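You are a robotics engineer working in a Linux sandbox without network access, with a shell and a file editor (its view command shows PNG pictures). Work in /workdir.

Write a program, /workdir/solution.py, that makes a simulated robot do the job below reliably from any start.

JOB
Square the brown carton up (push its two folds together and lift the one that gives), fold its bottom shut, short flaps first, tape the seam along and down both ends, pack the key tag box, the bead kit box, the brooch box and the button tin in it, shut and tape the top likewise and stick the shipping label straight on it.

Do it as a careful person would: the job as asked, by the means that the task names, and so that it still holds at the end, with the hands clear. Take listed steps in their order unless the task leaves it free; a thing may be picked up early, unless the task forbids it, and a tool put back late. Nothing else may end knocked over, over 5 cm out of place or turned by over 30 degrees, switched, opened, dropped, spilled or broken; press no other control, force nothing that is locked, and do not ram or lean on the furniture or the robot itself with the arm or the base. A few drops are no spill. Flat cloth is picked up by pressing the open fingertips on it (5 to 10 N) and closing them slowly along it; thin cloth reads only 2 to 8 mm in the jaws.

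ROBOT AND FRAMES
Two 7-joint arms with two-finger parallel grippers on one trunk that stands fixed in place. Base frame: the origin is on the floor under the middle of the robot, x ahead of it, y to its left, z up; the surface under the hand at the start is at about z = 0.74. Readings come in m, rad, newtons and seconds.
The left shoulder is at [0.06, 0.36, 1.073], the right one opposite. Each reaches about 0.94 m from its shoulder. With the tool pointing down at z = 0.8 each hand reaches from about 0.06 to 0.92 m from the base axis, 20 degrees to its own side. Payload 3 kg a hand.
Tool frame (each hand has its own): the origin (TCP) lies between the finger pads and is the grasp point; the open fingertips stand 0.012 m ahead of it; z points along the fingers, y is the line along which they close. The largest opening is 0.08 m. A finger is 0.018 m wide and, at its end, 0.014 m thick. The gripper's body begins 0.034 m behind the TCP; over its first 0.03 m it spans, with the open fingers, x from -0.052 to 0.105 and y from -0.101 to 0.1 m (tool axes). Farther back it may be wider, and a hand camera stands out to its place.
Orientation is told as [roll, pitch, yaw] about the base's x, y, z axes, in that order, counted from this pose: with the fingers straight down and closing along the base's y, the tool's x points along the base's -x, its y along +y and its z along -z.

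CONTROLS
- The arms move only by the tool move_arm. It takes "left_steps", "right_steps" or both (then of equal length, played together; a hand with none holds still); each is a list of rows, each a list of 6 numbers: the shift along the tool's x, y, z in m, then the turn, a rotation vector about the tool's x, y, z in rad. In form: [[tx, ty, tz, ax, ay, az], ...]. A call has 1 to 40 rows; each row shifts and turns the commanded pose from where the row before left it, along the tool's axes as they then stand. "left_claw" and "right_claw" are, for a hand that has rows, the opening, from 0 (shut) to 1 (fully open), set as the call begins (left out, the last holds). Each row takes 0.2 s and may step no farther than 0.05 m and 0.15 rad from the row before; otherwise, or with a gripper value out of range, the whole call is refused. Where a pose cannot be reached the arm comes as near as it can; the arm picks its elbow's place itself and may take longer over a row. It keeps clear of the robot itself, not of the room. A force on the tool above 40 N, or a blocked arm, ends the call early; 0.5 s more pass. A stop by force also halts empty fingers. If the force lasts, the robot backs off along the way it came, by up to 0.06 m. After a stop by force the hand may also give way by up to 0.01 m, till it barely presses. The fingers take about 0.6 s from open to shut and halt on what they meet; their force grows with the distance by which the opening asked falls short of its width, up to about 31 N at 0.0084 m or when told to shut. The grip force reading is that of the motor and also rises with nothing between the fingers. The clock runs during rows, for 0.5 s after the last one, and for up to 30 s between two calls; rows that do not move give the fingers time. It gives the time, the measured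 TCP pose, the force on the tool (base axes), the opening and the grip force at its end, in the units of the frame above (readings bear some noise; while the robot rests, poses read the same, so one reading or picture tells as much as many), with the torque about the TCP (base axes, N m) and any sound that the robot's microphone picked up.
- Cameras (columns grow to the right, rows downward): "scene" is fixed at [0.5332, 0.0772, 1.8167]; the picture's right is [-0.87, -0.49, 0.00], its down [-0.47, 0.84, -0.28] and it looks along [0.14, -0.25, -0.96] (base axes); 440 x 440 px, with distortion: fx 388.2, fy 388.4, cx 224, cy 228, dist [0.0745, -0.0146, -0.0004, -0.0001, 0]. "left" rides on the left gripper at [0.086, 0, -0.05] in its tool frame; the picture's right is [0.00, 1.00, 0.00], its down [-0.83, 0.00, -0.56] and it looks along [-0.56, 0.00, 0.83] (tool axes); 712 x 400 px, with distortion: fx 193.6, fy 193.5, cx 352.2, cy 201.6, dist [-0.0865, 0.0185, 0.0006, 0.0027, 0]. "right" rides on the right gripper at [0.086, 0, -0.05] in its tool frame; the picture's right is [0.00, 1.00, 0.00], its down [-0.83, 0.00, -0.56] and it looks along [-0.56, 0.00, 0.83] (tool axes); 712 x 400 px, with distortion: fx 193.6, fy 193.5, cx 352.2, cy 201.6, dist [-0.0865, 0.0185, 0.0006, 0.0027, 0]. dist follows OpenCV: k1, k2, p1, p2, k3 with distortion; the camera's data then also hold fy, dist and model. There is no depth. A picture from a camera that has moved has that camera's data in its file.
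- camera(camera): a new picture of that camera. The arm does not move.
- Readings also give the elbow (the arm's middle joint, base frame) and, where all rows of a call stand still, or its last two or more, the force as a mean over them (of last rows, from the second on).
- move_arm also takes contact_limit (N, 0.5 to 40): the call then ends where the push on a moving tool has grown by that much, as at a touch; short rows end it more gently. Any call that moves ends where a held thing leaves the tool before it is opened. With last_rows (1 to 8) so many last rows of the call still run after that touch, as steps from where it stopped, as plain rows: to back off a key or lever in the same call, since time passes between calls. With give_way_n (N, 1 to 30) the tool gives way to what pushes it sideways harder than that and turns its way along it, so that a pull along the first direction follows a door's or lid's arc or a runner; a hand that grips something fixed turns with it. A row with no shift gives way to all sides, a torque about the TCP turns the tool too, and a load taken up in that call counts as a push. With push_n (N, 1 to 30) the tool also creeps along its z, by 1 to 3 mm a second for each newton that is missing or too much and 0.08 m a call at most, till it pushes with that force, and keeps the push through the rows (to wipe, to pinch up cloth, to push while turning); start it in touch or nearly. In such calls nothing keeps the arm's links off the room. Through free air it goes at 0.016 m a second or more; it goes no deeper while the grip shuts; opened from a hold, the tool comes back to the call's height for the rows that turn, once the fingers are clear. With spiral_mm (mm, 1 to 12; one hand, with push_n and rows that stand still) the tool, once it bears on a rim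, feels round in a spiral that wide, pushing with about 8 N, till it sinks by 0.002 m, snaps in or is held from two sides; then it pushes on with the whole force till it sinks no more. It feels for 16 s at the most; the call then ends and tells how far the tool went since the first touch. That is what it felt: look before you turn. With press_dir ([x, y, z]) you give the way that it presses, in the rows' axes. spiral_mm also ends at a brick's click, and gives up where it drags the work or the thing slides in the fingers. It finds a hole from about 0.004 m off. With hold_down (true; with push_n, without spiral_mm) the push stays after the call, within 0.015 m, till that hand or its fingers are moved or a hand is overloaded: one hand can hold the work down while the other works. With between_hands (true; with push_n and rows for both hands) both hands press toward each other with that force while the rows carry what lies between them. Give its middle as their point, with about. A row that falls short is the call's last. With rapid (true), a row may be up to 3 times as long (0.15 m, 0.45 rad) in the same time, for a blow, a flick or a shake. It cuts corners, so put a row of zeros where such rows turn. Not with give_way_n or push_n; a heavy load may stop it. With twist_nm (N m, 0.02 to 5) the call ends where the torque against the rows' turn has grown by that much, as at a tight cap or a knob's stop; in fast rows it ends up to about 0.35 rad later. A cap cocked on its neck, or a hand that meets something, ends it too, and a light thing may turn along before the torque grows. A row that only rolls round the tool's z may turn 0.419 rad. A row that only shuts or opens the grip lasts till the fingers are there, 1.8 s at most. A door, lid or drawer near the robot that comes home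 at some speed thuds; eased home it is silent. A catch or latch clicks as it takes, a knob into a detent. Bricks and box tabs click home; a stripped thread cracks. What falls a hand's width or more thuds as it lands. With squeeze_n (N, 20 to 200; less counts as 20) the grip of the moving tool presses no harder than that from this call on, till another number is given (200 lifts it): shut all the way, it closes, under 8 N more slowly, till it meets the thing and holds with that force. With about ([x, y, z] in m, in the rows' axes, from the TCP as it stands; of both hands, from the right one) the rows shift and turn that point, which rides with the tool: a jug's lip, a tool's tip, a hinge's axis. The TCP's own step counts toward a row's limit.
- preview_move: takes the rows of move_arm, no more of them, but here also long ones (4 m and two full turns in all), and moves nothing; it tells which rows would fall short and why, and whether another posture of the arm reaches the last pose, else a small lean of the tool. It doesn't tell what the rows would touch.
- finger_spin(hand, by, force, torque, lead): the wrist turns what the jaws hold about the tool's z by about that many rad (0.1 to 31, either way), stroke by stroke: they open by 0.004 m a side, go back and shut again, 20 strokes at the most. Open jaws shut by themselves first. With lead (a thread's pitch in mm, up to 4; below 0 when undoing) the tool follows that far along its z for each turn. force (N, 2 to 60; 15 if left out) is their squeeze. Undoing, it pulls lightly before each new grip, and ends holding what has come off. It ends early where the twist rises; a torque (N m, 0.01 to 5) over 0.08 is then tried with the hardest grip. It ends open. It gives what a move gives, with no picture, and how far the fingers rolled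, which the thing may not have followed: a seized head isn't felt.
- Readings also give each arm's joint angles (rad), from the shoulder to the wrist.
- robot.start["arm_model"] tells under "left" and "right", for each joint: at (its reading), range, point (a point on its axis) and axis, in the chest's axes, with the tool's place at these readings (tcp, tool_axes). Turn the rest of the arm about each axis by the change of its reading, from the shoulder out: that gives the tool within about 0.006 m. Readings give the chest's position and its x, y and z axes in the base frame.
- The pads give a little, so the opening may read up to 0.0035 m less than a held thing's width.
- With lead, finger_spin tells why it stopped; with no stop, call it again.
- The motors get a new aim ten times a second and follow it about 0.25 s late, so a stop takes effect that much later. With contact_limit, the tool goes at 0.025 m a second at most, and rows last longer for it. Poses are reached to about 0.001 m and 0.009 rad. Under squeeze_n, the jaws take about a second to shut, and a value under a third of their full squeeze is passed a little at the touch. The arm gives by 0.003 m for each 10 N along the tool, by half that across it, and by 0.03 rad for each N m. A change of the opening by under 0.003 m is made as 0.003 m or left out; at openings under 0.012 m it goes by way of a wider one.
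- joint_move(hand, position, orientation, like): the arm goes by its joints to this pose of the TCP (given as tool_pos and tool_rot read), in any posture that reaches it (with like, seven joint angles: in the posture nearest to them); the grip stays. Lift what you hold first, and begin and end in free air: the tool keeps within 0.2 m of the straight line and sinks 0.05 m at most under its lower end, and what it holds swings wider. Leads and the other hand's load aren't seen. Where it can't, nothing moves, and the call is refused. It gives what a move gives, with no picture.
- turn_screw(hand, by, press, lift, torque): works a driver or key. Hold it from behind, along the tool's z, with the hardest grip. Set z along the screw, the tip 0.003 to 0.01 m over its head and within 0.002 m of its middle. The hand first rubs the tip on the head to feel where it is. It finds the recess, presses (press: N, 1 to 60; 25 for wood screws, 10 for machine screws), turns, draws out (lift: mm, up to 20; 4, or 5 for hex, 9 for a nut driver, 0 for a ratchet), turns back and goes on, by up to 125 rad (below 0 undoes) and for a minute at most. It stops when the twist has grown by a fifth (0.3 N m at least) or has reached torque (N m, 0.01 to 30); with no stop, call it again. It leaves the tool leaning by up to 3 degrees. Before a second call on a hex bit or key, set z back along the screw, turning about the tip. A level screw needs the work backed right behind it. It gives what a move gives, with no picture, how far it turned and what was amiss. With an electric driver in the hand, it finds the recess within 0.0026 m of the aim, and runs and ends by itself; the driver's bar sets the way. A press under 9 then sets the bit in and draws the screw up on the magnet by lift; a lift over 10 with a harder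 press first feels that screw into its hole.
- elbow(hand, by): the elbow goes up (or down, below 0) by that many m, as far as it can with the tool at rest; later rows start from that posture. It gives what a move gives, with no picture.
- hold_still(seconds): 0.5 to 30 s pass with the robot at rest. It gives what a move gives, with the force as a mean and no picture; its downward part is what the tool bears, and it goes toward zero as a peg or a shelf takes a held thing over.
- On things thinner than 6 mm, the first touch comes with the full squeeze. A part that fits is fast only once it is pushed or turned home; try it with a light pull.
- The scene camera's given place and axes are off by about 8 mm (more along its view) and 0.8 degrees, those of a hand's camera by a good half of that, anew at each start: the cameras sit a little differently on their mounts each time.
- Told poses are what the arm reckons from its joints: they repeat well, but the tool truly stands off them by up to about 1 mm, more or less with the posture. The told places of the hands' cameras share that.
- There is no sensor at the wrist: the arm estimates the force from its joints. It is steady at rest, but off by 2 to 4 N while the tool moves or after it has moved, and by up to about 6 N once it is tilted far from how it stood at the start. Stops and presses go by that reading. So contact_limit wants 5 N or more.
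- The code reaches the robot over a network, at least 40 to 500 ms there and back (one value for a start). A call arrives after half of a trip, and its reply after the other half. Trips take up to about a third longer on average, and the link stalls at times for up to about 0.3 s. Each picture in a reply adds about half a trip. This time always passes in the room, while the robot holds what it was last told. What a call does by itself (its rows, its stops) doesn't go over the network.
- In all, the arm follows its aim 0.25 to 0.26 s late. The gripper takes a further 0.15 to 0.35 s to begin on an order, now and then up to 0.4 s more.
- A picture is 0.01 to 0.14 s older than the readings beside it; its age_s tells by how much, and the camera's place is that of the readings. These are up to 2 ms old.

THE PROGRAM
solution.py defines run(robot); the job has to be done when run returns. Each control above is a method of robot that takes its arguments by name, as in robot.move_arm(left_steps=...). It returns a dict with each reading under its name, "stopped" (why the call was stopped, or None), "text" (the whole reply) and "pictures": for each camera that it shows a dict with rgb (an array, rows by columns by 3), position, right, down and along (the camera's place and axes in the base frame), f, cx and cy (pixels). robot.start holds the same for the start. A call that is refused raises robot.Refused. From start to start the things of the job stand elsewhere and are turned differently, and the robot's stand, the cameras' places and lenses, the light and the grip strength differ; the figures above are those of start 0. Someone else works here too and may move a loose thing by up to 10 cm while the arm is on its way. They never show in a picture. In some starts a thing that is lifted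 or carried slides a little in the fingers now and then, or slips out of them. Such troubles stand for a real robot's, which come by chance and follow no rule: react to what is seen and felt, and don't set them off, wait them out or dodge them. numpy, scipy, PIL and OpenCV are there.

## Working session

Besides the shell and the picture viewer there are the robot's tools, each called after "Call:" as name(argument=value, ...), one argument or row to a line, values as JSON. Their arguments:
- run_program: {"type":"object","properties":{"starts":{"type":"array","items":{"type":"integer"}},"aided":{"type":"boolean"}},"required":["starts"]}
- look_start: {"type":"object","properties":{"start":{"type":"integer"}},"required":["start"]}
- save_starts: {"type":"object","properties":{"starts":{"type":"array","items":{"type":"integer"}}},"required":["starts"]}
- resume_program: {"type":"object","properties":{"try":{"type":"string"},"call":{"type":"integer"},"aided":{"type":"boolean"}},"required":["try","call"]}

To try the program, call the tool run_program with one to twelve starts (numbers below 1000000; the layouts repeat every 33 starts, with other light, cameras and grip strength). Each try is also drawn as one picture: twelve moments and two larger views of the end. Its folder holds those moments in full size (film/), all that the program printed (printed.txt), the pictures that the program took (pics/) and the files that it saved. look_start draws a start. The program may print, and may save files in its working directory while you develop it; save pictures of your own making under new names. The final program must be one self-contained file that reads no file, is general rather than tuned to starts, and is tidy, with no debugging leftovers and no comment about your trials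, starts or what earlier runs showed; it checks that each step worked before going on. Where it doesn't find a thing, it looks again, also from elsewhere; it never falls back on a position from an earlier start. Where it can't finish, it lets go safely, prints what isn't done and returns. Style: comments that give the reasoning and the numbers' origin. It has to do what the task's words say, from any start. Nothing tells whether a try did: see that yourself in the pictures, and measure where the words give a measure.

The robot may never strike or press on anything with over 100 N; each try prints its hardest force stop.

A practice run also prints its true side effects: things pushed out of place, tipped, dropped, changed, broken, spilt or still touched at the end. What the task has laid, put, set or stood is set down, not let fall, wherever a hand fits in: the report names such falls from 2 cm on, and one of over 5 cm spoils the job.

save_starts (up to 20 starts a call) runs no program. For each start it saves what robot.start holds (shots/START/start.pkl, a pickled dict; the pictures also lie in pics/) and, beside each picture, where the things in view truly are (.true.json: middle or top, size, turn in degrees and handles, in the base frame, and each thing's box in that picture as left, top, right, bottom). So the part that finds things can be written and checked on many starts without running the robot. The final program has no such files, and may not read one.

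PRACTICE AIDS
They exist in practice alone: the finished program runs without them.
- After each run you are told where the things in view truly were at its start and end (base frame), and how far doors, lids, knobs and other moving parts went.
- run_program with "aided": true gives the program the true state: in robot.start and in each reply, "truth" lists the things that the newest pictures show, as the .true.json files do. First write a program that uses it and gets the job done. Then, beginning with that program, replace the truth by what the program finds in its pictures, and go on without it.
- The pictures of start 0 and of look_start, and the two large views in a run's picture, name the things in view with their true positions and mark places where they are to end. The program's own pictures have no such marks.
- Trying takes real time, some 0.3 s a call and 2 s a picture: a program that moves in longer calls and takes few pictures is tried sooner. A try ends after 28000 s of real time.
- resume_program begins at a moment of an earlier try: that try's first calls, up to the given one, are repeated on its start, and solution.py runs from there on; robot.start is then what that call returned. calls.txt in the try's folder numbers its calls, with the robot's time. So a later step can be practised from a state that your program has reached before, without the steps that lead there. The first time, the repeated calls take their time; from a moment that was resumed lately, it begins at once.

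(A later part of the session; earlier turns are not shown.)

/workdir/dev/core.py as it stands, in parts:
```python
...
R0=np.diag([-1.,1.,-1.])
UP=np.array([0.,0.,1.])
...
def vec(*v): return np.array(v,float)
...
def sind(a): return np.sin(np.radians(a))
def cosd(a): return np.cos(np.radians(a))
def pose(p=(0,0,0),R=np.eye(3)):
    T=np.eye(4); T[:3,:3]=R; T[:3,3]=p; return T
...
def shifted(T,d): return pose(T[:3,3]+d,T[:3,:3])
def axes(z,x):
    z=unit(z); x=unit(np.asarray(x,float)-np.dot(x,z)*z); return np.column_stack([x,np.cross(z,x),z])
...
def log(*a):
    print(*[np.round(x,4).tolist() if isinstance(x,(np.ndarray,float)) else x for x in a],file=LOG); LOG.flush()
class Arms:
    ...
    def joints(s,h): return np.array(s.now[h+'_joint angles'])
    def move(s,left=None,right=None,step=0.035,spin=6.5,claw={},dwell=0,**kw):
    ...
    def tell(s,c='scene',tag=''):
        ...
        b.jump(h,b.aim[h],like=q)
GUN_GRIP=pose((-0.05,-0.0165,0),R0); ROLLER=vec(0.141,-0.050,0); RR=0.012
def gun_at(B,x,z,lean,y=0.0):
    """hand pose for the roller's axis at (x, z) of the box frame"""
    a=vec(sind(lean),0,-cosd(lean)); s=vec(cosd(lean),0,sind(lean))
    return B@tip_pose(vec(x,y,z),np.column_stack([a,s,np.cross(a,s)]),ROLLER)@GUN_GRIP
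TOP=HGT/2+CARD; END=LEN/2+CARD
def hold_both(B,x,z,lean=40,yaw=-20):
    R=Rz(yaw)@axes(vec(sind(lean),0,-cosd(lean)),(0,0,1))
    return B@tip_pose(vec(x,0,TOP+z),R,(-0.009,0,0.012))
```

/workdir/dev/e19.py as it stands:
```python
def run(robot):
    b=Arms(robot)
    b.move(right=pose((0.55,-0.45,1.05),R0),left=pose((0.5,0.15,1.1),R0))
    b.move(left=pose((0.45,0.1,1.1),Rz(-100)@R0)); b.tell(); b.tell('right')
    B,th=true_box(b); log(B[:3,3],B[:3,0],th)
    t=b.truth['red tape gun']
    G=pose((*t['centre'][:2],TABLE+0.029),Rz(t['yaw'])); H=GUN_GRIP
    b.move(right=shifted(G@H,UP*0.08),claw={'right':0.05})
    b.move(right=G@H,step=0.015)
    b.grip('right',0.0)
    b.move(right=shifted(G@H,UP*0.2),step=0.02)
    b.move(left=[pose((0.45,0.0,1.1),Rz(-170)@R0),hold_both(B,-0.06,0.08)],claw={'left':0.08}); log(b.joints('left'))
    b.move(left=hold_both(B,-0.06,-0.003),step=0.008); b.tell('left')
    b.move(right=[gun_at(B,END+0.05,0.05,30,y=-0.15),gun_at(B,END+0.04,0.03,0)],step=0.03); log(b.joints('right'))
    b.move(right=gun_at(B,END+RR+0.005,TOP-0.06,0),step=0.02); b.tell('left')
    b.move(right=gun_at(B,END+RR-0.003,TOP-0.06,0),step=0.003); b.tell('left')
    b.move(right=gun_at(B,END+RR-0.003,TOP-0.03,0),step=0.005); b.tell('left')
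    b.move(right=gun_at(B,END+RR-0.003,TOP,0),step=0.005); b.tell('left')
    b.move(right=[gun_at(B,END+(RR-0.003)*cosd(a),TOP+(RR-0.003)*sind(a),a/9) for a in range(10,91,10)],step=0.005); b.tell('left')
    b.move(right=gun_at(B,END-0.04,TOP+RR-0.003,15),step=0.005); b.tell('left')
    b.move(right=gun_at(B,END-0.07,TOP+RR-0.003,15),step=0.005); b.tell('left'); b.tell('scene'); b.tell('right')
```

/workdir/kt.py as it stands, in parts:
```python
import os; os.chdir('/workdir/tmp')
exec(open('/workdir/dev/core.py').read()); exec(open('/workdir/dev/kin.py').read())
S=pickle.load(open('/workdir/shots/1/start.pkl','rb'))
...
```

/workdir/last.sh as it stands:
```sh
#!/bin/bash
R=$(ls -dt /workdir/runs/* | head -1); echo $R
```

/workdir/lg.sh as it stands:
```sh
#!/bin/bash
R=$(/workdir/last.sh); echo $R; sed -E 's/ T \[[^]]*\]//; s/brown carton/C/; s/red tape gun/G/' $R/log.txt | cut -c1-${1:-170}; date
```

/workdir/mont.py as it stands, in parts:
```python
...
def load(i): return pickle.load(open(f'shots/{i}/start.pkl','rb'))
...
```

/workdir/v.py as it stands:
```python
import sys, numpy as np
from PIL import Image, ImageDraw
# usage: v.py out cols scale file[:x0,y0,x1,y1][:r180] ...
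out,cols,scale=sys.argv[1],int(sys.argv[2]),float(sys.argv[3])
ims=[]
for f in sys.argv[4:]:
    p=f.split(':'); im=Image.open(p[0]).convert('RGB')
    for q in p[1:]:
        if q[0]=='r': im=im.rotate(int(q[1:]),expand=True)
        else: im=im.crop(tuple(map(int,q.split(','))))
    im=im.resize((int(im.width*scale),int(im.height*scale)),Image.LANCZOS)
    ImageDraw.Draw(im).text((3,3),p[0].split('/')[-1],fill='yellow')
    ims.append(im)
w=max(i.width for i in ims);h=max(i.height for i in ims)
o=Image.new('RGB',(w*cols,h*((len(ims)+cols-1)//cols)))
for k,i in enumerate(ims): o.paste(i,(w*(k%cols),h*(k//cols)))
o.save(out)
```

```bash
cd /workdir; ./lg.sh 190; ls runs/030_start4/pics | tail -30
```

```text
/workdir/runs/030_start4
#1 t303 L [0.4999, 0.1498, 1.1006] err [-0.1, -0.2, 0.6] 0.3 F [0.0, -0.3, -0.7] w 0.0799 0.1
#1 t303 R [0.5495, -0.4499, 1.0514] err [-0.5, 0.1, 1.4] 0.3 F [0.0, 0.7, -1.0] w 0.0799 0.1
#2 t307 L [0.4496, 0.0994, 1.1007] err [-0.4, -0.6, 0.7] 0.2 F [0.2, -0.8, -0.6] w 0.0799 0.1
  TRUTH#3  babo=48 bato=2 bawa=93 C [0.619, -0.075, 0.866] yaw -177.0 tilt 90 frbo=48 lebo=90 G [0.596, -0.574, 0.769] yaw 10.0 tilt 0 ribo=89 rito=1 riwa=87
  TRUTH#4  babo=48 bato=2 bawa=93 C [0.619, -0.075, 0.866] yaw -177.0 tilt 90 frbo=48 lebo=90 G [0.596, -0.574, 0.769] yaw 10.0 tilt 0 ribo=89 rito=1 riwa=87
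[0.619, -0.1515, 0.866] [0.9993, 0.0363, -0.0] 87.8687
#5 t309 R [0.5494, -0.599, 0.8512] err [-0.2, -0.1, 2.2] 0.4 F [-0.6, 1.6, 0.1] w 0.05 0.0
#6 t311 R [0.5497, -0.5989, 0.7716] err [0.1, 0.0, 2.6] 0.4 F [0.1, 1.0, 0.3] w 0.05 0.1
#7 t313 R [0.5495, -0.599, 0.7715] err [-0.1, -0.1, 2.5] 0.3 F [0.2, 0.6, 0.3] w 0.0221 24.9
#8 t315 R [0.5497, -0.5992, 0.9714] err [0.1, -0.3, 2.4] 0.6 F [-0.2, 0.1, -5.6] w 0.0221 25.0
#9 t320 L [0.5579, -0.1541, 1.0157] err [-0.4, -0.7, 0.7] 0.3 F [-0.1, 0.9, -0.4] w 0.0799 0.0
[1.328, 0.424, -0.569, 1.936, -0.48, 0.265, -2.154]
#10 t322 L [0.5582, -0.1549, 0.9387] err [-0.1, -1.5, 6.7] 0.6 F [-0.6, 0.5, 11.5] w 0.0796 0.0
  TRUTH#11  babo=81 bato=-2 bawa=93 C [0.618, -0.07, 0.866] yaw -177.0 tilt 90 frbo=84 lebo=90 G [0.591, -0.574, 0.945] yaw 10.0 tilt 26 ribo=90 rito=1 riwa=87
#12 t328 R [0.8048, -0.1441, 1.0872] err [-1.1, 0.6, 0.2] 0.4 F [-1.4, 1.7, -3.3] w 0.0221 25.1
[-0.408, 0.977, 0.731, 1.187, 1.033, 1.311, 1.183]
#13 t330 R [0.7815, -0.1442, 1.0519] err [-1.4, 1.3, 0.9] 0.4 F [-0.5, 0.2, -3.7] w 0.0221 25.0
  TRUTH#14  babo=81 bato=-1 bawa=93 C [0.618, -0.069, 0.866] yaw -177.0 tilt 90 frbo=84 lebo=90 G [0.798, -0.118, 1.005] yaw 92.0 tilt 115 ribo=90 rito=1 riwa=87
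#15 t332 R [0.7753, -0.1453, 1.0521] err [0.4, 0.5, 1.1] 1.2 F [2.8, 0.4, -4.5] w 0.0221 25.8
  TRUTH#16  babo=81 bato=-1 bawa=93 C [0.618, -0.069, 0.866] yaw -177.0 tilt 90 frbo=84 lebo=90 G [0.793, -0.119, 1.006] yaw 89.0 tilt 115 ribo=90 rito=1 riwa=87
#17 t333 R [0.7747, -0.1455, 1.0813] err [-0.2, 0.3, 0.3] 1.1 F [3.3, 2.1, -4.1] w 0.0221 25.1
  TRUTH#18  babo=81 bato=-1 bawa=93 C [0.618, -0.069, 0.866] yaw -177.0 tilt 90 frbo=84 lebo=90 G [0.792, -0.12, 1.035] yaw 89.0 tilt 115 ribo=90 rito=1 riwa=87
#19 t335 R [0.7736, -0.1443, 1.1114] err [-1.3, 1.5, 0.4] 0.3 F [-0.4, 1.5, -4.1] w 0.0221 25.9
  TRUTH#20  babo=81 bato=-1 bawa=93 C [0.618, -0.069, 0.866] yaw -177.0 tilt 90 frbo=84 lebo=90 G [0.79, -0.119, 1.065] yaw 93.0 tilt 115 ribo=90 rito=1 riwa=87
#21 t339 R [0.7311, -0.1462, 1.1236] err [-1.1, 1.2, 0.7] 0.4 F [-0.9, 1.8, -3.7] w 0.0221 24.3
  TRUTH#22  babo=81 bato=-1 bawa=93 C [0.618, -0.069, 0.866] yaw -177.0 tilt 90 frbo=84 lebo=90 G [0.755, -0.12, 1.08] yaw 72.0 tilt 114 ribo=90 rito=1 riwa=87
#23 t342 R [0.6745, -0.1489, 1.1228] err [-0.9, 0.5, 0.6] 0.3 F [0.1, 0.9, -3.9] w 0.0221 24.9
  TRUTH#24  babo=82 bato=-1 bawa=93 C [0.618, -0.069, 0.866] yaw -177.0 tilt 90 frbo=84 lebo=90 G [0.702, -0.123, 1.082] yaw 63.0 tilt 114 ribo=90 rito=1 riwa=87
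#25 t343 R [0.6445, -0.1495, 1.1229] err [-0.9, 1.0, 0.7] 0.3 F [-0.5, 1.8, -2.9] w 0.0221 25.2
  TRUTH#26  babo=82 bato=-1 bawa=93 C [0.618, -0.069, 0.866] yaw -177.0 tilt 90 frbo=84 lebo=90 G [0.672, -0.123, 1.082] yaw 63.0 tilt 114 ribo=90 rito=1 riwa=87
  TRUTH#27  babo=82 bato=-1 bawa=93 C [0.618, -0.069, 0.866] yaw -177.0 tilt 90 frbo=84 lebo=90 G [0.672, -0.123, 1.082] yaw 63.0 tilt 114 ribo=90 rito=1 riwa=87
  TRUTH#28  babo=82 bawa=93 C [0.618, -0.069, 0.866] yaw -177.0 tilt 90 frbo=84 frto=5 lebo=90 G [0.672, -0.123, 1.082] yaw 63.0 tilt 114 ribo=90
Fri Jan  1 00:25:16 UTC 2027
219_scene.json
219_scene.png
220_right.json
220_right.png
227_left.json
227_left.png
231_left.json
231_left.png
233_left.json
233_left.png
235_left.json
235_left.png
237_left.json
237_left.png
239_left.json
239_left.png
241_left.json
241_left.png
243_left.json
243_left.png
244_scene.json
244_scene.png
245_right.json
245_right.png
```

View /workdir/runs/030_start4/film.png

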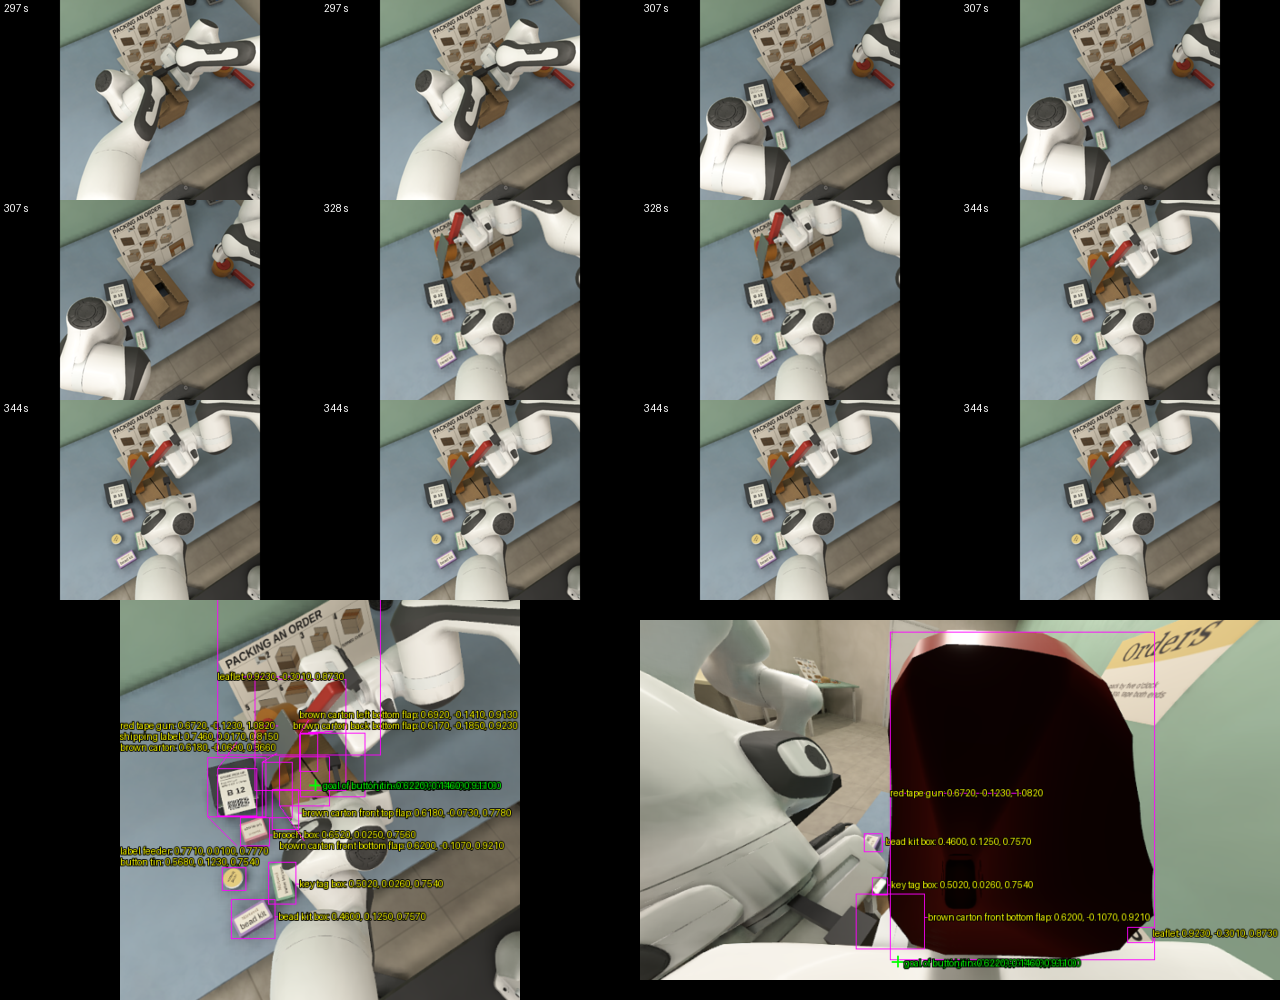

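```bash
cd /workdir; P=runs/030_start4/pics; python v.py tmp/a.png 2 1.0 $P/220_right.png $P/227_left.png $P/231_left.png $P/233_left.png $P/239_left.png $P/243_left.png
```

```text
(no output)
```

View /workdir/tmp/a.png

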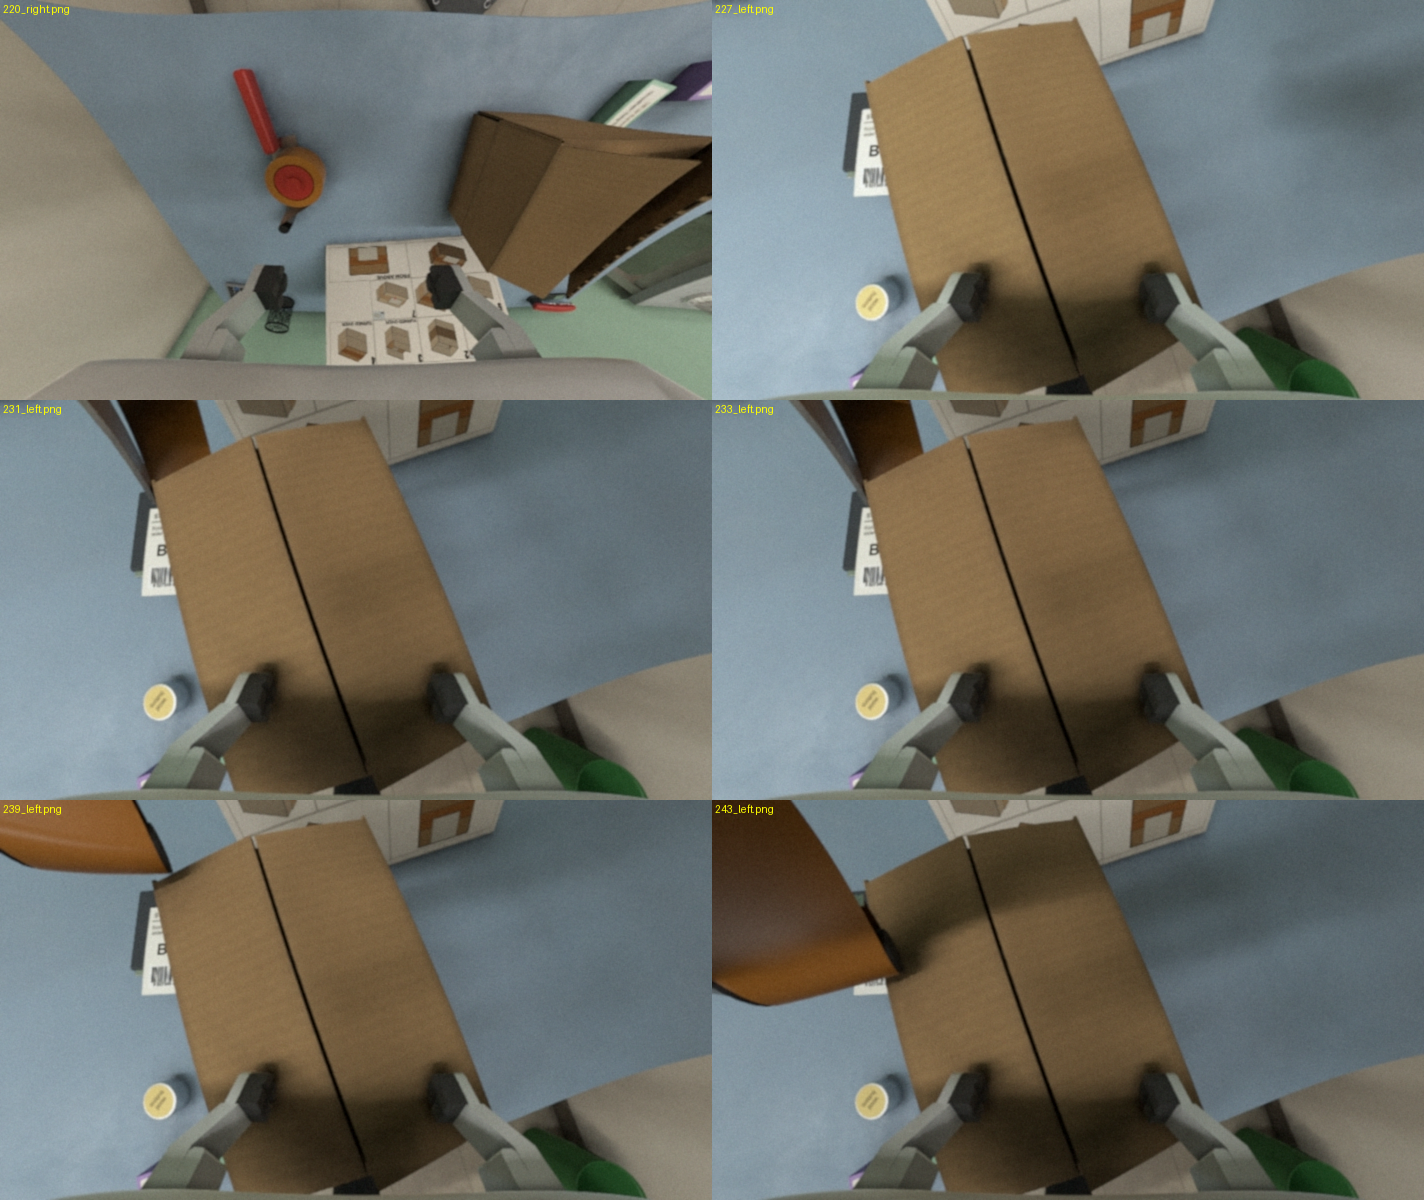

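```bash
cd /workdir; grep -E '^#(5|6|7|8|12|13|19|25) ' runs/030_start4/log.txt; python - <<'E'
import json
t=json.load(open('/workdir/shots/4/pics/000_scene.true.json')) if __import__('os').path.exists('/workdir/shots/4/pics/000_scene.true.json') else None
import glob
print(glob.glob('/workdir/shots/4/pics/*'))
for f in glob.glob('/workdir/shots/4/pics/*scene*.true.json'):
    d=json.load(open(f))
    for x in (d if isinstance(d,list) else d.get('things',d)):
        if 'gun' in str(x)[:80] or 'label' in str(x)[:80]: print(x)
E
python v.py tmp/a.png 2 4 runs/030_start4/pics/220_right.png:200,50,360,250 runs/030_start4/pics/244_scene.png:80,20,240,220
```

```text
#5 t309 R [0.5494, -0.599, 0.8512] err [-0.2, -0.1, 2.2] 0.4 F [-0.6, 1.6, 0.1] T [-0.21, -0.08, -0.02] w 0.05 0.0
#6 t311 R [0.5497, -0.5989, 0.7716] err [0.1, 0.0, 2.6] 0.4 F [0.1, 1.0, 0.3] T [-0.06, 0.03, 0.09] w 0.05 0.1
#7 t313 R [0.5495, -0.599, 0.7715] err [-0.1, -0.1, 2.5] 0.3 F [0.2, 0.6, 0.3] T [0.0, 0.01, 0.02] w 0.0221 24.9
#8 t315 R [0.5497, -0.5992, 0.9714] err [0.1, -0.3, 2.4] 0.6 F [-0.2, 0.1, -5.6] T [-0.26, 0.31, -0.03] w 0.0221 25.0
#12 t328 R [0.8048, -0.1441, 1.0872] err [-1.1, 0.6, 0.2] 0.4 F [-1.4, 1.7, -3.3] T [-0.09, -0.16, -0.1] w 0.0221 25.1
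#13 t330 R [0.7815, -0.1442, 1.0519] err [-1.4, 1.3, 0.9] 0.4 F [-0.5, 0.2, -3.7] T [0.07, -0.17, -0.06] w 0.0221 25.0
#19 t335 R [0.7736, -0.1443, 1.1114] err [-1.3, 1.5, 0.4] 0.3 F [-0.4, 1.5, -4.1] T [0.0, -0.26, -0.11] w 0.0221 25.9
#25 t343 R [0.6445, -0.1495, 1.1229] err [-0.9, 1.0, 0.7] 0.3 F [-0.5, 1.8, -2.9] T [-0.06, -0.17, -0.05] w 0.0221 25.2
['/workdir/shots/4/pics/000_scene.png', '/workdir/shots/4/pics/000_left.json', '/workdir/shots/4/pics/000_left.png', '/workdir/shots/4/pics/000_scene.json', '/workdir/shots/4/pics/000_scene.true.json', '/workdir/shots/4/pics/000_right.true.json', '/workdir/shots/4/pics/000_right.png', '/workdir/shots/4/pics/000_left.true.json', '/workdir/shots/4/pics/000_right.json']
{'name': 'shipping label', 'centre': [0.746, 0.017, 0.815], 'size': [0.076, 0.114, 0.0], 'yaw': -105.0, 'tilt': 0, 'foot_top_z': [0.814, 0.816], 'box': [107, 185, 150, 237]}
{'name': 'label feeder', 'centre': [0.771, 0.01, 0.777], 'size': [0.12, 0.118, 0.075], 'yaw': -105.0, 'tilt': 0, 'foot_top_z': [0.74, 0.815], 'box': [96, 173, 160, 238]}
{'name': 'red tape gun', 'centre': [0.596, -0.574, 0.769], 'size': [0.307, 0.125, 0.058], 'yaw': 10.0, 'tilt': 0, 'foot_top_z': [0.74, 0.798], 'handles': [[0.507, -0.607, 0.769]]}
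```

View /workdir/tmp/a.png

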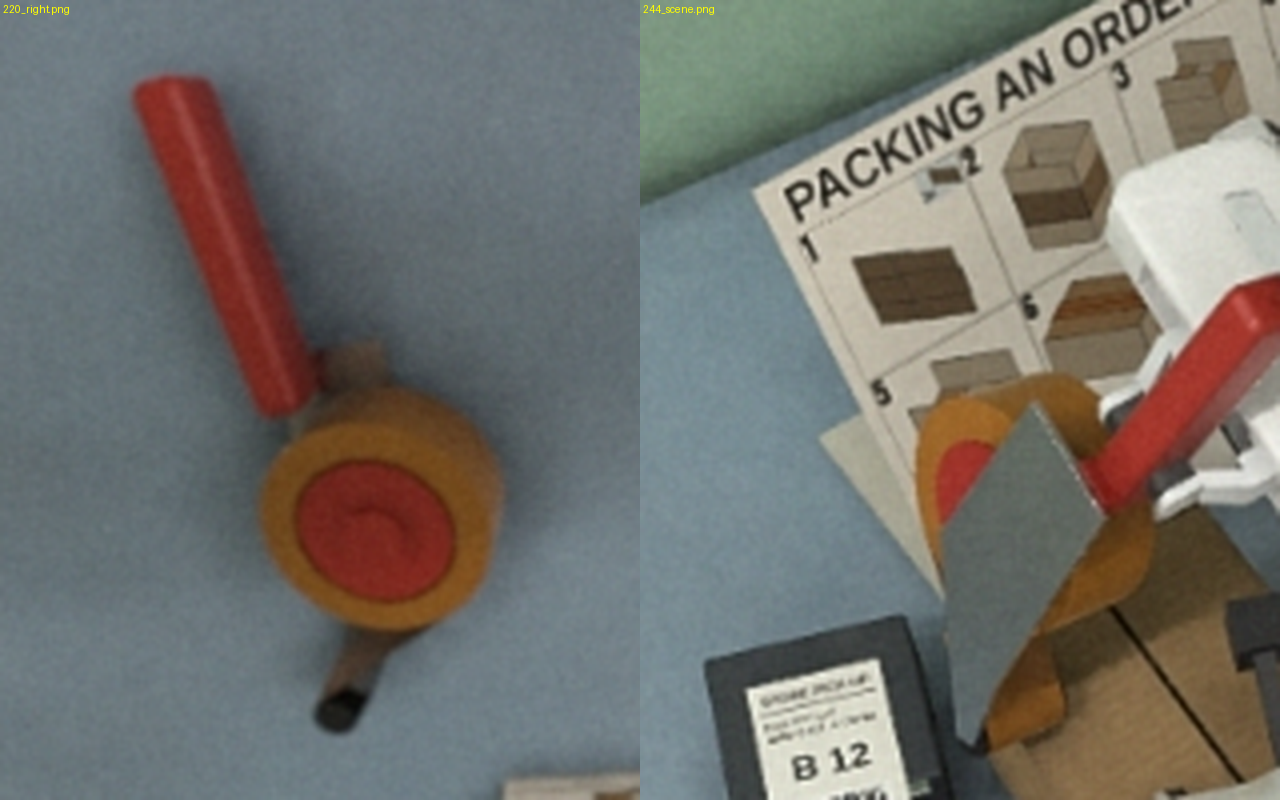

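```bash
cd /workdir; python - <<'E'
s=open('dev/core.py').read()
s=s.replace("GUN_GRIP=pose((-0.05,-0.0165,0),R0)","GUN_GRIP=pose((-0.05,-0.0165,0),axes((sind(23),0,-cosd(23)),(-1,0,0)))")
open('dev/core.py','w').write(s)
s=open('dev/e19.py').read()
s=s.replace("b.move(right=shifted(G@H,UP*0.2),step=0.02)","b.move(right=shifted(G@H,UP*0.2),step=0.02); b.tell(); log(b.truth['red tape gun'])")
s=s.replace("hold_both(B,-0.06,-0.003)","hold_both(B,-0.06,-0.001)")
open('dev/e19.py','w').write(s)
E
cat dev/core.py dev/e19.py > solution.py
```

```text
(no output)
```

Call:
resume_program(
  try="028_start4",
  call=174,
  aided=true,
)

```text
start 4: the program ran to its end; ended at 343 s after 29 calls; force stops 0; side effects: order carton back bottom is still touched; order tape gun is still touched; picture: runs/031_start4/film.png
truly, at the start (base frame, m): brown carton middle [0.578, -0.154, 0.742], turned -99.0 degrees; key tag box middle [0.502, 0.026, 0.754], turned -16.0 degrees; brown carton inside top [0.533, -0.147, 0.818], turned -99.0 degrees; bead kit box middle [0.46, 0.125, 0.757], turned -90.0 degrees; brooch box middle [0.652, 0.025, 0.756], turned 80.0 degrees; button tin middle [0.568, 0.123, 0.754], turned 123.0 degrees; shipping label middle [0.746, 0.017, 0.815], turned -105.0 degrees; brown carton back wall middle [0.554, -0.302, 0.751], turned to 178.0 degrees (shut 90.0, open 0.0); brown carton back top flap middle [0.642, -0.316, 0.751], turned to 0.0 degrees (shut 90.0, open 0.0); brown carton back bottom flap middle [0.467, -0.288, 0.751], turned to 0.0 degrees (shut 90.0, open 0.0); brown carton front top flap middle [0.665, -0.168, 0.742], turned to 0.0 degrees (shut 90.0, open 0.0); brown carton left wall middle [0.583,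 -0.119, 0.748], turned to 2.0 degrees (shut 90.0, open 0.0); brown carton front bottom flap middle [0.49, -0.14, 0.742], turned to 0.0 degrees (shut 90.0, open 0.0); brown carton left top flap middle [0.667, -0.132, 0.748], turned to 0.0 degrees (shut 90.0, open 0.0); label feeder middle [0.771, 0.01, 0.777], turned -105.0 degrees; red tape gun middle [0.596, -0.574, 0.769], turned 10.0 degrees
truly, at the end (base frame, m): brown carton middle [0.615, -0.075, 0.866], turned 180.0 degrees; key tag box middle [0.502, 0.026, 0.754], turned -16.0 degrees; brown carton inside top [0.614, -0.152, 0.911], turned 180.0 degrees; bead kit box middle [0.46, 0.125, 0.757], turned -90.0 degrees; brooch box middle [0.652, 0.025, 0.756], turned 80.0 degrees; button tin middle [0.568, 0.123, 0.754], turned 123.0 degrees; shipping label middle [0.746, 0.017, 0.815], turned -105.0 degrees; brown carton right bottom flap middle [0.541, -0.151, 0.914], turned to 89.5 degrees (shut 90.0, open 0.0); brown carton back bottom flap middle [0.615, -0.191, 0.92], turned to 86.4 degrees (shut 90.0, open 0.0); brown carton front bottom flap middle [0.614, -0.113, 0.919], turned to 87.5 degrees (shut 90.0, open 0.0); red tape gun middle [0.684, -0.149, 1.084], turned -5.0 degrees; brown carton right wall middle [0.503, -0.151, 0.866], turned to 90.2 degrees (shut 90.0, open 0.0); brown carton back wall middle [0.615, -0.229, 0.866], turned to 89.8 degrees (shut 90.0, open 0.0); brown carton left bottom flap middle [0.688, -0.152, 0.913], turned to 89.8 degrees (shut 90.0, open 0.0); brown carton front top flap middle [0.614, -0.076, 0.778], turned to 2.3 degrees (shut 90.0, open 0.0); label feeder middle [0.771, 0.01, 0.777], turned -105.0 degrees
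truly, parts that move: brown carton back wall turns from 90 (shut) to 0 (open) degrees: 178 at the start, 89.8 to 178 on the way, 89.8 at the end; brown carton back top flap turns from 90 (shut) to 0 (open) degrees: 0 at the start, -1.6 to 1.5 on the way, -0.7 at the end; brown carton back bottom flap turns from 90 (shut) to 0 (open) degrees: 0 at the start, 0 to 86.4 on the way, 86.4 at the end; brown carton front top flap turns from 90 (shut) to 0 (open) degrees: 0 at the start, 0 to 2.3 on the way, 2.3 at the end; brown carton left wall turns from 90 (shut) to 0 (open) degrees: 2 at the start, 2 to 2 on the way, 2 at the end; brown carton front bottom flap turns from 90 (shut) to 0 (open) degrees: 0 at the start, 0 to 87.5 on the way, 87.5 at the end; brown carton left top flap turns from 90 (shut) to 0 (open) degrees: 0 at the start, 0 to 0 on the way, 0 at the end; brown carton left bottom flap turns from 90 (shut) to 0 (open) degrees: 89.9 at the start, 89.8 to 89.9 on the way, 89.8 at the end
```

```bash
cd /workdir; ./lg.sh 200 | sed -E 's/(bato|rito|riwa|lebo|ribo|frto|leto)=-?[0-9]+ ?//g'; ls $(./last.sh)/pics | grep png | tail -14
```

```text
/workdir/runs/031_start4
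#1 t303 L [0.4999, 0.1498, 1.1006] err [-0.1, -0.2, 0.6] 0.3 F [0.0, -0.3, -0.7] w 0.0799 0.1
#1 t303 R [0.5495, -0.4499, 1.0514] err [-0.5, 0.1, 1.4] 0.3 F [0.0, 0.7, -1.0] w 0.0799 0.1
#2 t307 L [0.4496, 0.0994, 1.1007] err [-0.4, -0.6, 0.7] 0.2 F [0.2, -0.8, -0.6] w 0.0799 0.1
  TRUTH#3  babo=48 bawa=93 C [0.619, -0.075, 0.866] yaw -177.0 tilt 90 frbo=48 G [0.596, -0.574, 0.769] yaw 10.0 tilt 0 
  TRUTH#4  babo=48 bawa=93 C [0.619, -0.075, 0.866] yaw -177.0 tilt 90 frbo=48 G [0.596, -0.574, 0.769] yaw 10.0 tilt 0 
[0.619, -0.1515, 0.866] [0.9993, 0.0363, -0.0] 87.8687
#5 t309 R [0.5504, -0.5995, 0.8511] err [0.8, -0.6, 2.1] 0.3 F [-1.1, 1.2, -0.1] w 0.05 0.0
#6 t311 R [0.5501, -0.5998, 0.7718] err [0.5, -0.9, 2.8] 0.4 F [-2.0, 1.0, 3.4] w 0.05 0.1
#7 t313 R [0.5497, -0.5999, 0.771] err [0.1, -1.0, 2.0] 0.4 F [-0.4, 0.3, -0.5] w 0.0221 24.9
#8 t315 R [0.5492, -0.5983, 0.9702] err [-0.4, 0.6, 1.2] 0.7 F [-0.9, 0.8, -5.2] w 0.0221 25.0
  TRUTH#9  babo=48 bawa=93 C [0.619, -0.075, 0.866] yaw -177.0 tilt 90 frbo=48 G [0.596, -0.572, 0.968] yaw 10.0 tilt 1 
{'name': 'G', 'centre': [0.596, -0.572, 0.968], 'size': [0.307, 0.125, 0.058], 'yaw': 10.0, 'tilt': 1, 'foot_top_z': [0.937, 0.998], 'handles': [[0.507, -0.606, 0.968]]}
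#10 t320 L [0.5588, -0.1531, 1.0155] err [0.5, 0.3, 0.5] 0.1 F [-1.4, 0.8, -0.3] w 0.0799 0.0
[1.323, 0.424, -0.567, 1.936, -0.49, 0.262, -2.152]
#11 t323 L [0.5586, -0.1544, 0.9413] err [0.3, -1.0, 7.3] 0.4 F [1.1, -0.9, 9.8] w 0.0799 0.0
  TRUTH#12  babo=77 bawa=93 C [0.618, -0.07, 0.866] yaw -177.0 tilt 90 frbo=80 G [0.596, -0.573, 0.969] yaw 10.0 tilt 0 
#13 t329 R [0.8055, -0.1444, 1.0862] err [-0.4, 0.3, -0.8] 0.4 F [-2.4, 1.5, -3.3] w 0.0221 25.0
[-0.389, 0.888, 0.75, 1.185, 0.661, 1.189, 1.395]
#14 t330 R [0.7822, -0.1452, 1.0508] err [-0.7, 0.3, -0.2] 0.3 F [-1.4, 0.5, -3.9] w 0.0221 24.7
  TRUTH#15  babo=78 bawa=93 C [0.618, -0.07, 0.866] yaw -177.0 tilt 90 frbo=81 G [0.799, -0.143, 1.0] yaw -96.0 tilt 89 
#16 t331 R [0.775, -0.1459, 1.0515] err [0.1, -0.1, 0.5] 1.0 F [1.1, 1.3, -4.0] w 0.0221 25.0
  TRUTH#17  babo=78 bawa=93 C [0.618, -0.07, 0.866] yaw -177.0 tilt 90 frbo=81 G [0.793, -0.144, 1.0] yaw -37.0 tilt 89 
#18 t333 R [0.7749, -0.1459, 1.0812] err [0.0, -0.1, 0.2] 1.0 F [2.4, 0.4, -3.8] w 0.0221 24.8
  TRUTH#19  babo=78 bawa=93 C [0.618, -0.07, 0.866] yaw -177.0 tilt 90 frbo=81 G [0.793, -0.144, 1.03] yaw -35.0 tilt 89 
#20 t335 R [0.775, -0.146, 1.1109] err [0.1, -0.2, -0.1] 0.7 F [1.6, 0.4, -3.7] w 0.0221 24.8
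  TRUTH#21  babo=78 bawa=93 C [0.618, -0.07, 0.866] yaw -177.0 tilt 90 frbo=81 G [0.792, -0.144, 1.06] yaw -48.0 tilt 89 
#22 t338 R [0.7332, -0.1478, 1.1238] err [1.0, -0.4, 0.9] 1.2 F [3.2, 1.8, -4.7] w 0.0221 24.7
  TRUTH#23  babo=78 bawa=92 C [0.618, -0.071, 0.866] yaw -178.0 tilt 90 frbo=81 G [0.76, -0.146, 1.077] yaw -2.0 tilt 89 
#24 t341 R [0.6772, -0.1499, 1.1231] err [1.8, -0.5, 0.9] 1.4 F [5.8, 1.9, -3.6] w 0.0258 25.0
  TRUTH#25  babo=78 bawa=90 C [0.616, -0.074, 0.867] yaw -180.0 tilt 90 frbo=81 G [0.716, -0.148, 1.083] yaw -5.0 tilt 86 
#26 t343 R [0.6452, -0.1502, 1.1244] err [-0.2, 0.3, 2.2] 0.5 F [-0.5, 1.6, 2.7] w 0.0258 25.2
   >> heard: rip
  TRUTH#27  babo=86 bawa=90 C [0.615, -0.075, 0.866] yaw 180.0 tilt 90 frbo=88 G [0.684, -0.149, 1.084] yaw -5.0 tilt 85 
  TRUTH#28  babo=86 bawa=90 C [0.615, -0.075, 0.866] yaw 180.0 tilt 90 frbo=88 G [0.684, -0.149, 1.084] yaw -5.0 tilt 85 
  TRUTH#29  babo=86 bawa=90 C [0.615, -0.075, 0.866] yaw 180.0 tilt 90 frbo=88 G [0.684, -0.149, 1.084] yaw -5.0 tilt 85 
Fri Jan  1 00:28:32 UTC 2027
219_scene.png
220_right.png
225_scene.png
228_left.png
231_left.png
233_left.png
236_left.png
238_left.png
240_left.png
242_left.png
244_left.png
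245_scene.png
246_right.png
```

```bash
cd /workdir; P=runs/031_start4/pics; C=:60,0,460,260; python v.py tmp/a.png 3 1.3 $P/231_left.png$C $P/233_left.png$C $P/236_left.png$C $P/238_left.png$C $P/240_left.png$C $P/242_left.png$C $P/244_left.png$C $P/245_scene.png:60,40,400,300 $P/246_right.png:150,100,550,360; grep -E '^#(22|24|26) ' runs/031_start4/log.txt
```

```text
#22 t338 R [0.7332, -0.1478, 1.1238] err [1.0, -0.4, 0.9] 1.2 F [3.2, 1.8, -4.7] T [0.34, -0.86, -0.07] w 0.0221 24.7
#24 t341 R [0.6772, -0.1499, 1.1231] err [1.8, -0.5, 0.9] 1.4 F [5.8, 1.9, -3.6] T [0.27, -1.14, 0.17] w 0.0258 25.0
#26 t343 R [0.6452, -0.1502, 1.1244] err [-0.2, 0.3, 2.2] 0.5 F [-0.5, 1.6, 2.7] T [0.12, -0.52, -0.02] w 0.0258 25.2
```

View /workdir/tmp/a.png

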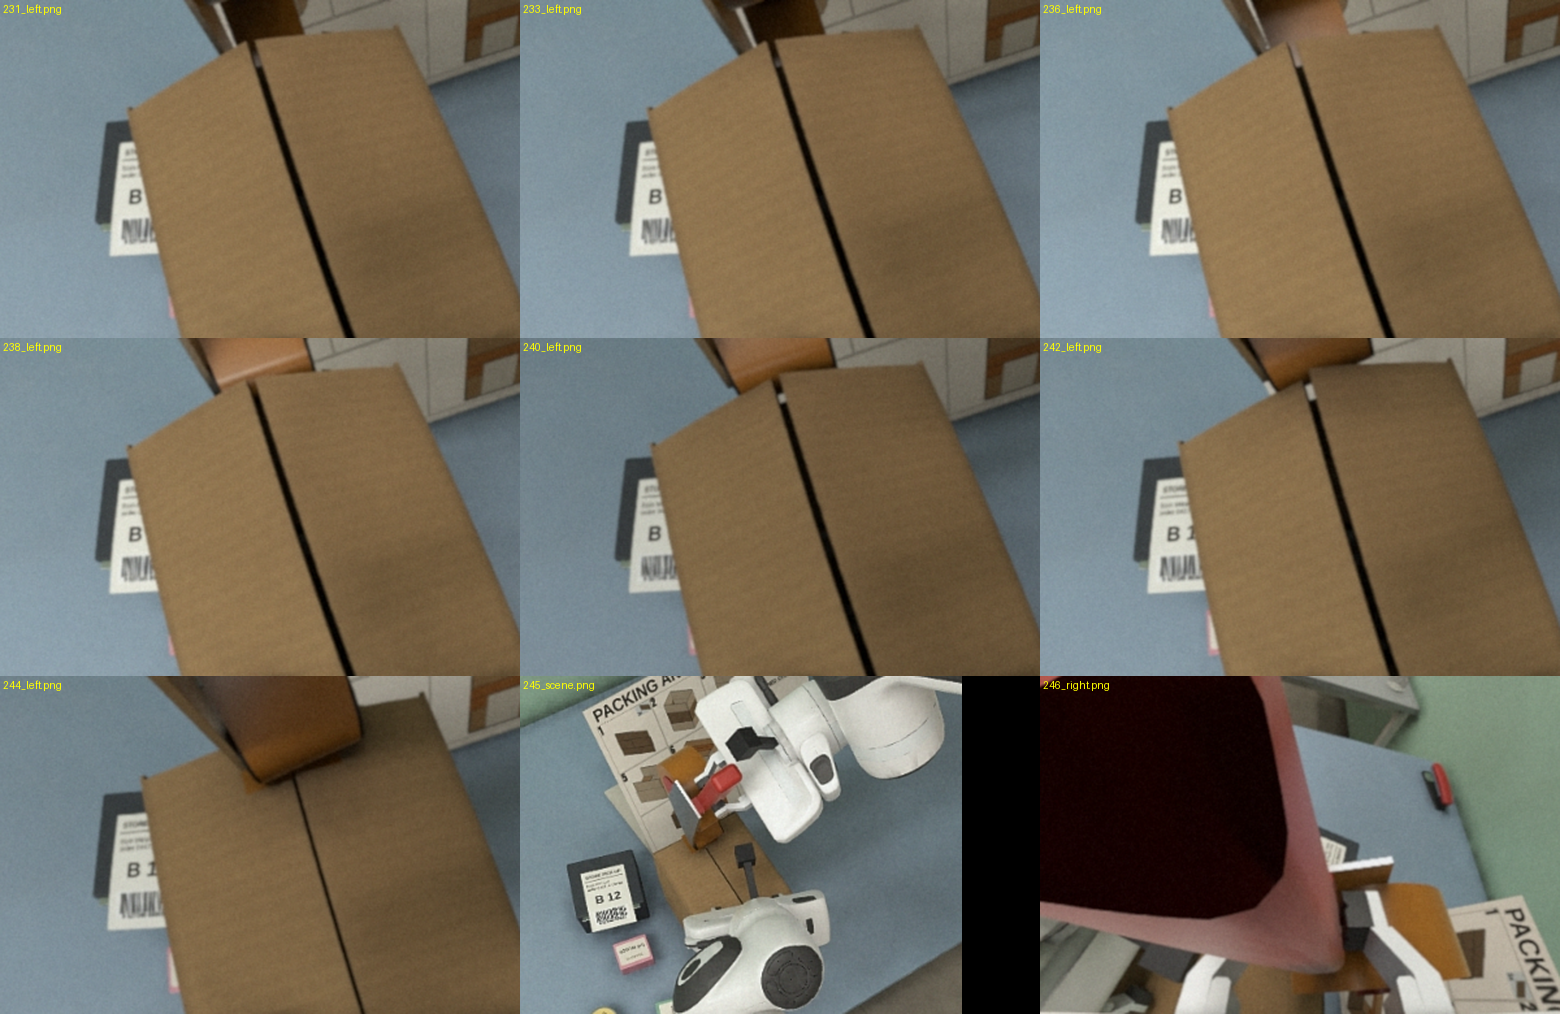

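```bash
cd /workdir; tail -8 runs/031_start4/calls.txt | cut -c1-150; cat > dev/e20.py <<'E'
def run(robot):
    b=Arms(robot); b.strict=False
    b.tell(); 
    B=pose((0.6145,-0.152,0.866))
    b.move(right=gun_at(B,END-0.09,TOP+RR-0.003,20),step=0.005); b.tell('left')
    b.move(left=shifted(b.aim['left'],UP*0.03),step=0.005); b.tell('left')
    # watch from the left side
    b.move(left=[shifted(b.aim['left'],vec(-0.08,0.1,0.08)),pose((0.50,0.04,1.0),axes((0.3,-0.8,-0.5),(0,0,1)))]); b.tell('left'); log(b.joints('left'))
    for x,l in ((0.0,25),(-0.04,35),(-0.08,45),(-END,55)):
        b.move(right=gun_at(B,x,TOP+RR-0.003,l),step=0.005,spin=2); b.tell('left'); log(b.joints('right'))
    b.move(right=[gun_at(B,-END-(RR-0.002)*sind(a),TOP+(RR-0.002)*cosd(a),55+a/9) for a in range(10,91,10)],step=0.005); b.tell('left')
    b.move(right=gun_at(B,-END-RR+0.002,TOP-0.03,65),step=0.005); b.tell('left'); log(b.joints('right'))
    b.move(right=gun_at(B,-END-RR+0.002,TOP-0.06,65),step=0.005); b.tell('left'); b.tell('scene')
E
cat dev/core.py dev/e20.py > solution.py
```

```text
196 338.0 s move_arm
197 338.1 s camera
198 341.1 s move_arm
199 341.1 s camera
200 342.9 s move_arm
201 343.0 s camera
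202 343.0 s camera
203 343.1 s camera
```

Call:
resume_program(
  try="031_start4",
  call=200,
  aided=true,
)

```text
start 4: the program ran to its end; ended at 373 s after 22 calls; force stops 0; side effects: order tape gun is still touched; picture: runs/032_start4/film.png
truly, at the start (base frame, m): brown carton middle [0.578, -0.154, 0.742], turned -99.0 degrees; key tag box middle [0.502, 0.026, 0.754], turned -16.0 degrees; brown carton inside top [0.533, -0.147, 0.818], turned -99.0 degrees; bead kit box middle [0.46, 0.125, 0.757], turned -90.0 degrees; brooch box middle [0.652, 0.025, 0.756], turned 80.0 degrees; button tin middle [0.568, 0.123, 0.754], turned 123.0 degrees; shipping label middle [0.746, 0.017, 0.815], turned -105.0 degrees; brown carton back wall middle [0.554, -0.302, 0.751], turned to 178.0 degrees (shut 90.0, open 0.0); brown carton back top flap middle [0.642, -0.316, 0.751], turned to 0.0 degrees (shut 90.0, open 0.0); brown carton back bottom flap middle [0.467, -0.288, 0.751], turned to 0.0 degrees (shut 90.0, open 0.0); brown carton front top flap middle [0.665, -0.168, 0.742], turned to 0.0 degrees (shut 90.0, open 0.0); brown carton left wall middle [0.583, -0.119, 0.748], turned to 2.0 degrees (shut 90.0, open 0.0); brown carton front bottom flap middle [0.49, -0.14, 0.742], turned to 0.0 degrees (shut 90.0, open 0.0); brown carton left top flap middle [0.667, -0.132, 0.748], turned to 0.0 degrees (shut 90.0, open 0.0); label feeder middle [0.771, 0.01, 0.777], turned -105.0 degrees; red tape gun middle [0.596, -0.574, 0.769], turned 10.0 degrees
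truly, at the end (base frame, m): brown carton middle [0.621, -0.077, 0.866], turned -180.0 degrees; key tag box middle [0.502, 0.026, 0.754], turned -16.0 degrees; brown carton inside top [0.621, -0.154, 0.911], turned -180.0 degrees; bead kit box middle [0.46, 0.125, 0.757], turned -90.0 degrees; brooch box middle [0.652, 0.025, 0.756], turned 80.0 degrees; button tin middle [0.568, 0.123, 0.754], turned 123.0 degrees; shipping label middle [0.746, 0.017, 0.815], turned -105.0 degrees; red tape gun middle [0.389, -0.153, 1.03], turned -4.0 degrees; brown carton front bottom flap middle [0.621, -0.115, 0.917], turned to 89.9 degrees (shut 90.0, open 0.0); brown carton right bottom flap middle [0.548, -0.154, 0.913], turned to 89.7 degrees (shut 90.0, open 0.0); brown carton right wall middle [0.51, -0.154, 0.866], turned to 90.0 degrees (shut 90.0, open 0.0); brown carton back bottom flap middle [0.622, -0.192, 0.918], turned to 89.1 degrees (shut 90.0, open 0.0); brown carton front top flap middle [0.621, -0.077, 0.778], turned to 0.4 degrees (shut 90.0, open 0.0); brown carton left bottom flap middle [0.695, -0.153, 0.913], turned to 89.8 degrees (shut 90.0, open 0.0); brown carton right top flap middle [0.51, -0.154, 0.782], turned to 0.7 degrees (shut 90.0, open 0.0); brown carton back wall middle [0.622, -0.23, 0.866], turned to 90.0 degrees (shut 90.0, open 0.0)
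truly, parts that move: brown carton back wall turns from 90 (shut) to 0 (open) degrees: 178 at the start, 89.8 to 178 on the way, 90 at the end; brown carton back top flap turns from 90 (shut) to 0 (open) degrees: 0 at the start, -1.7 to 1.5 on the way, 1.1 at the end; brown carton back bottom flap turns from 90 (shut) to 0 (open) degrees: 0 at the start, 0 to 89.1 on the way, 89.1 at the end; brown carton front top flap turns from 90 (shut) to 0 (open) degrees: 0 at the start, 0 to 2.8 on the way, 0.4 at the end; brown carton left wall turns from 90 (shut) to 0 (open) degrees: 2 at the start, 2 to 2 on the way, 2 at the end; brown carton front bottom flap turns from 90 (shut) to 0 (open) degrees: 0 at the start, 0 to 89.9 on the way, 89.9 at the end; brown carton left top flap turns from 90 (shut) to 0 (open) degrees: 0 at the start, 0 to 0 on the way, 0 at the end; brown carton left bottom flap turns from 90 (shut) to 0 (open) degrees: 89.9 at the start, 89.8 to 89.9 on the way, 89.8 at the end
```

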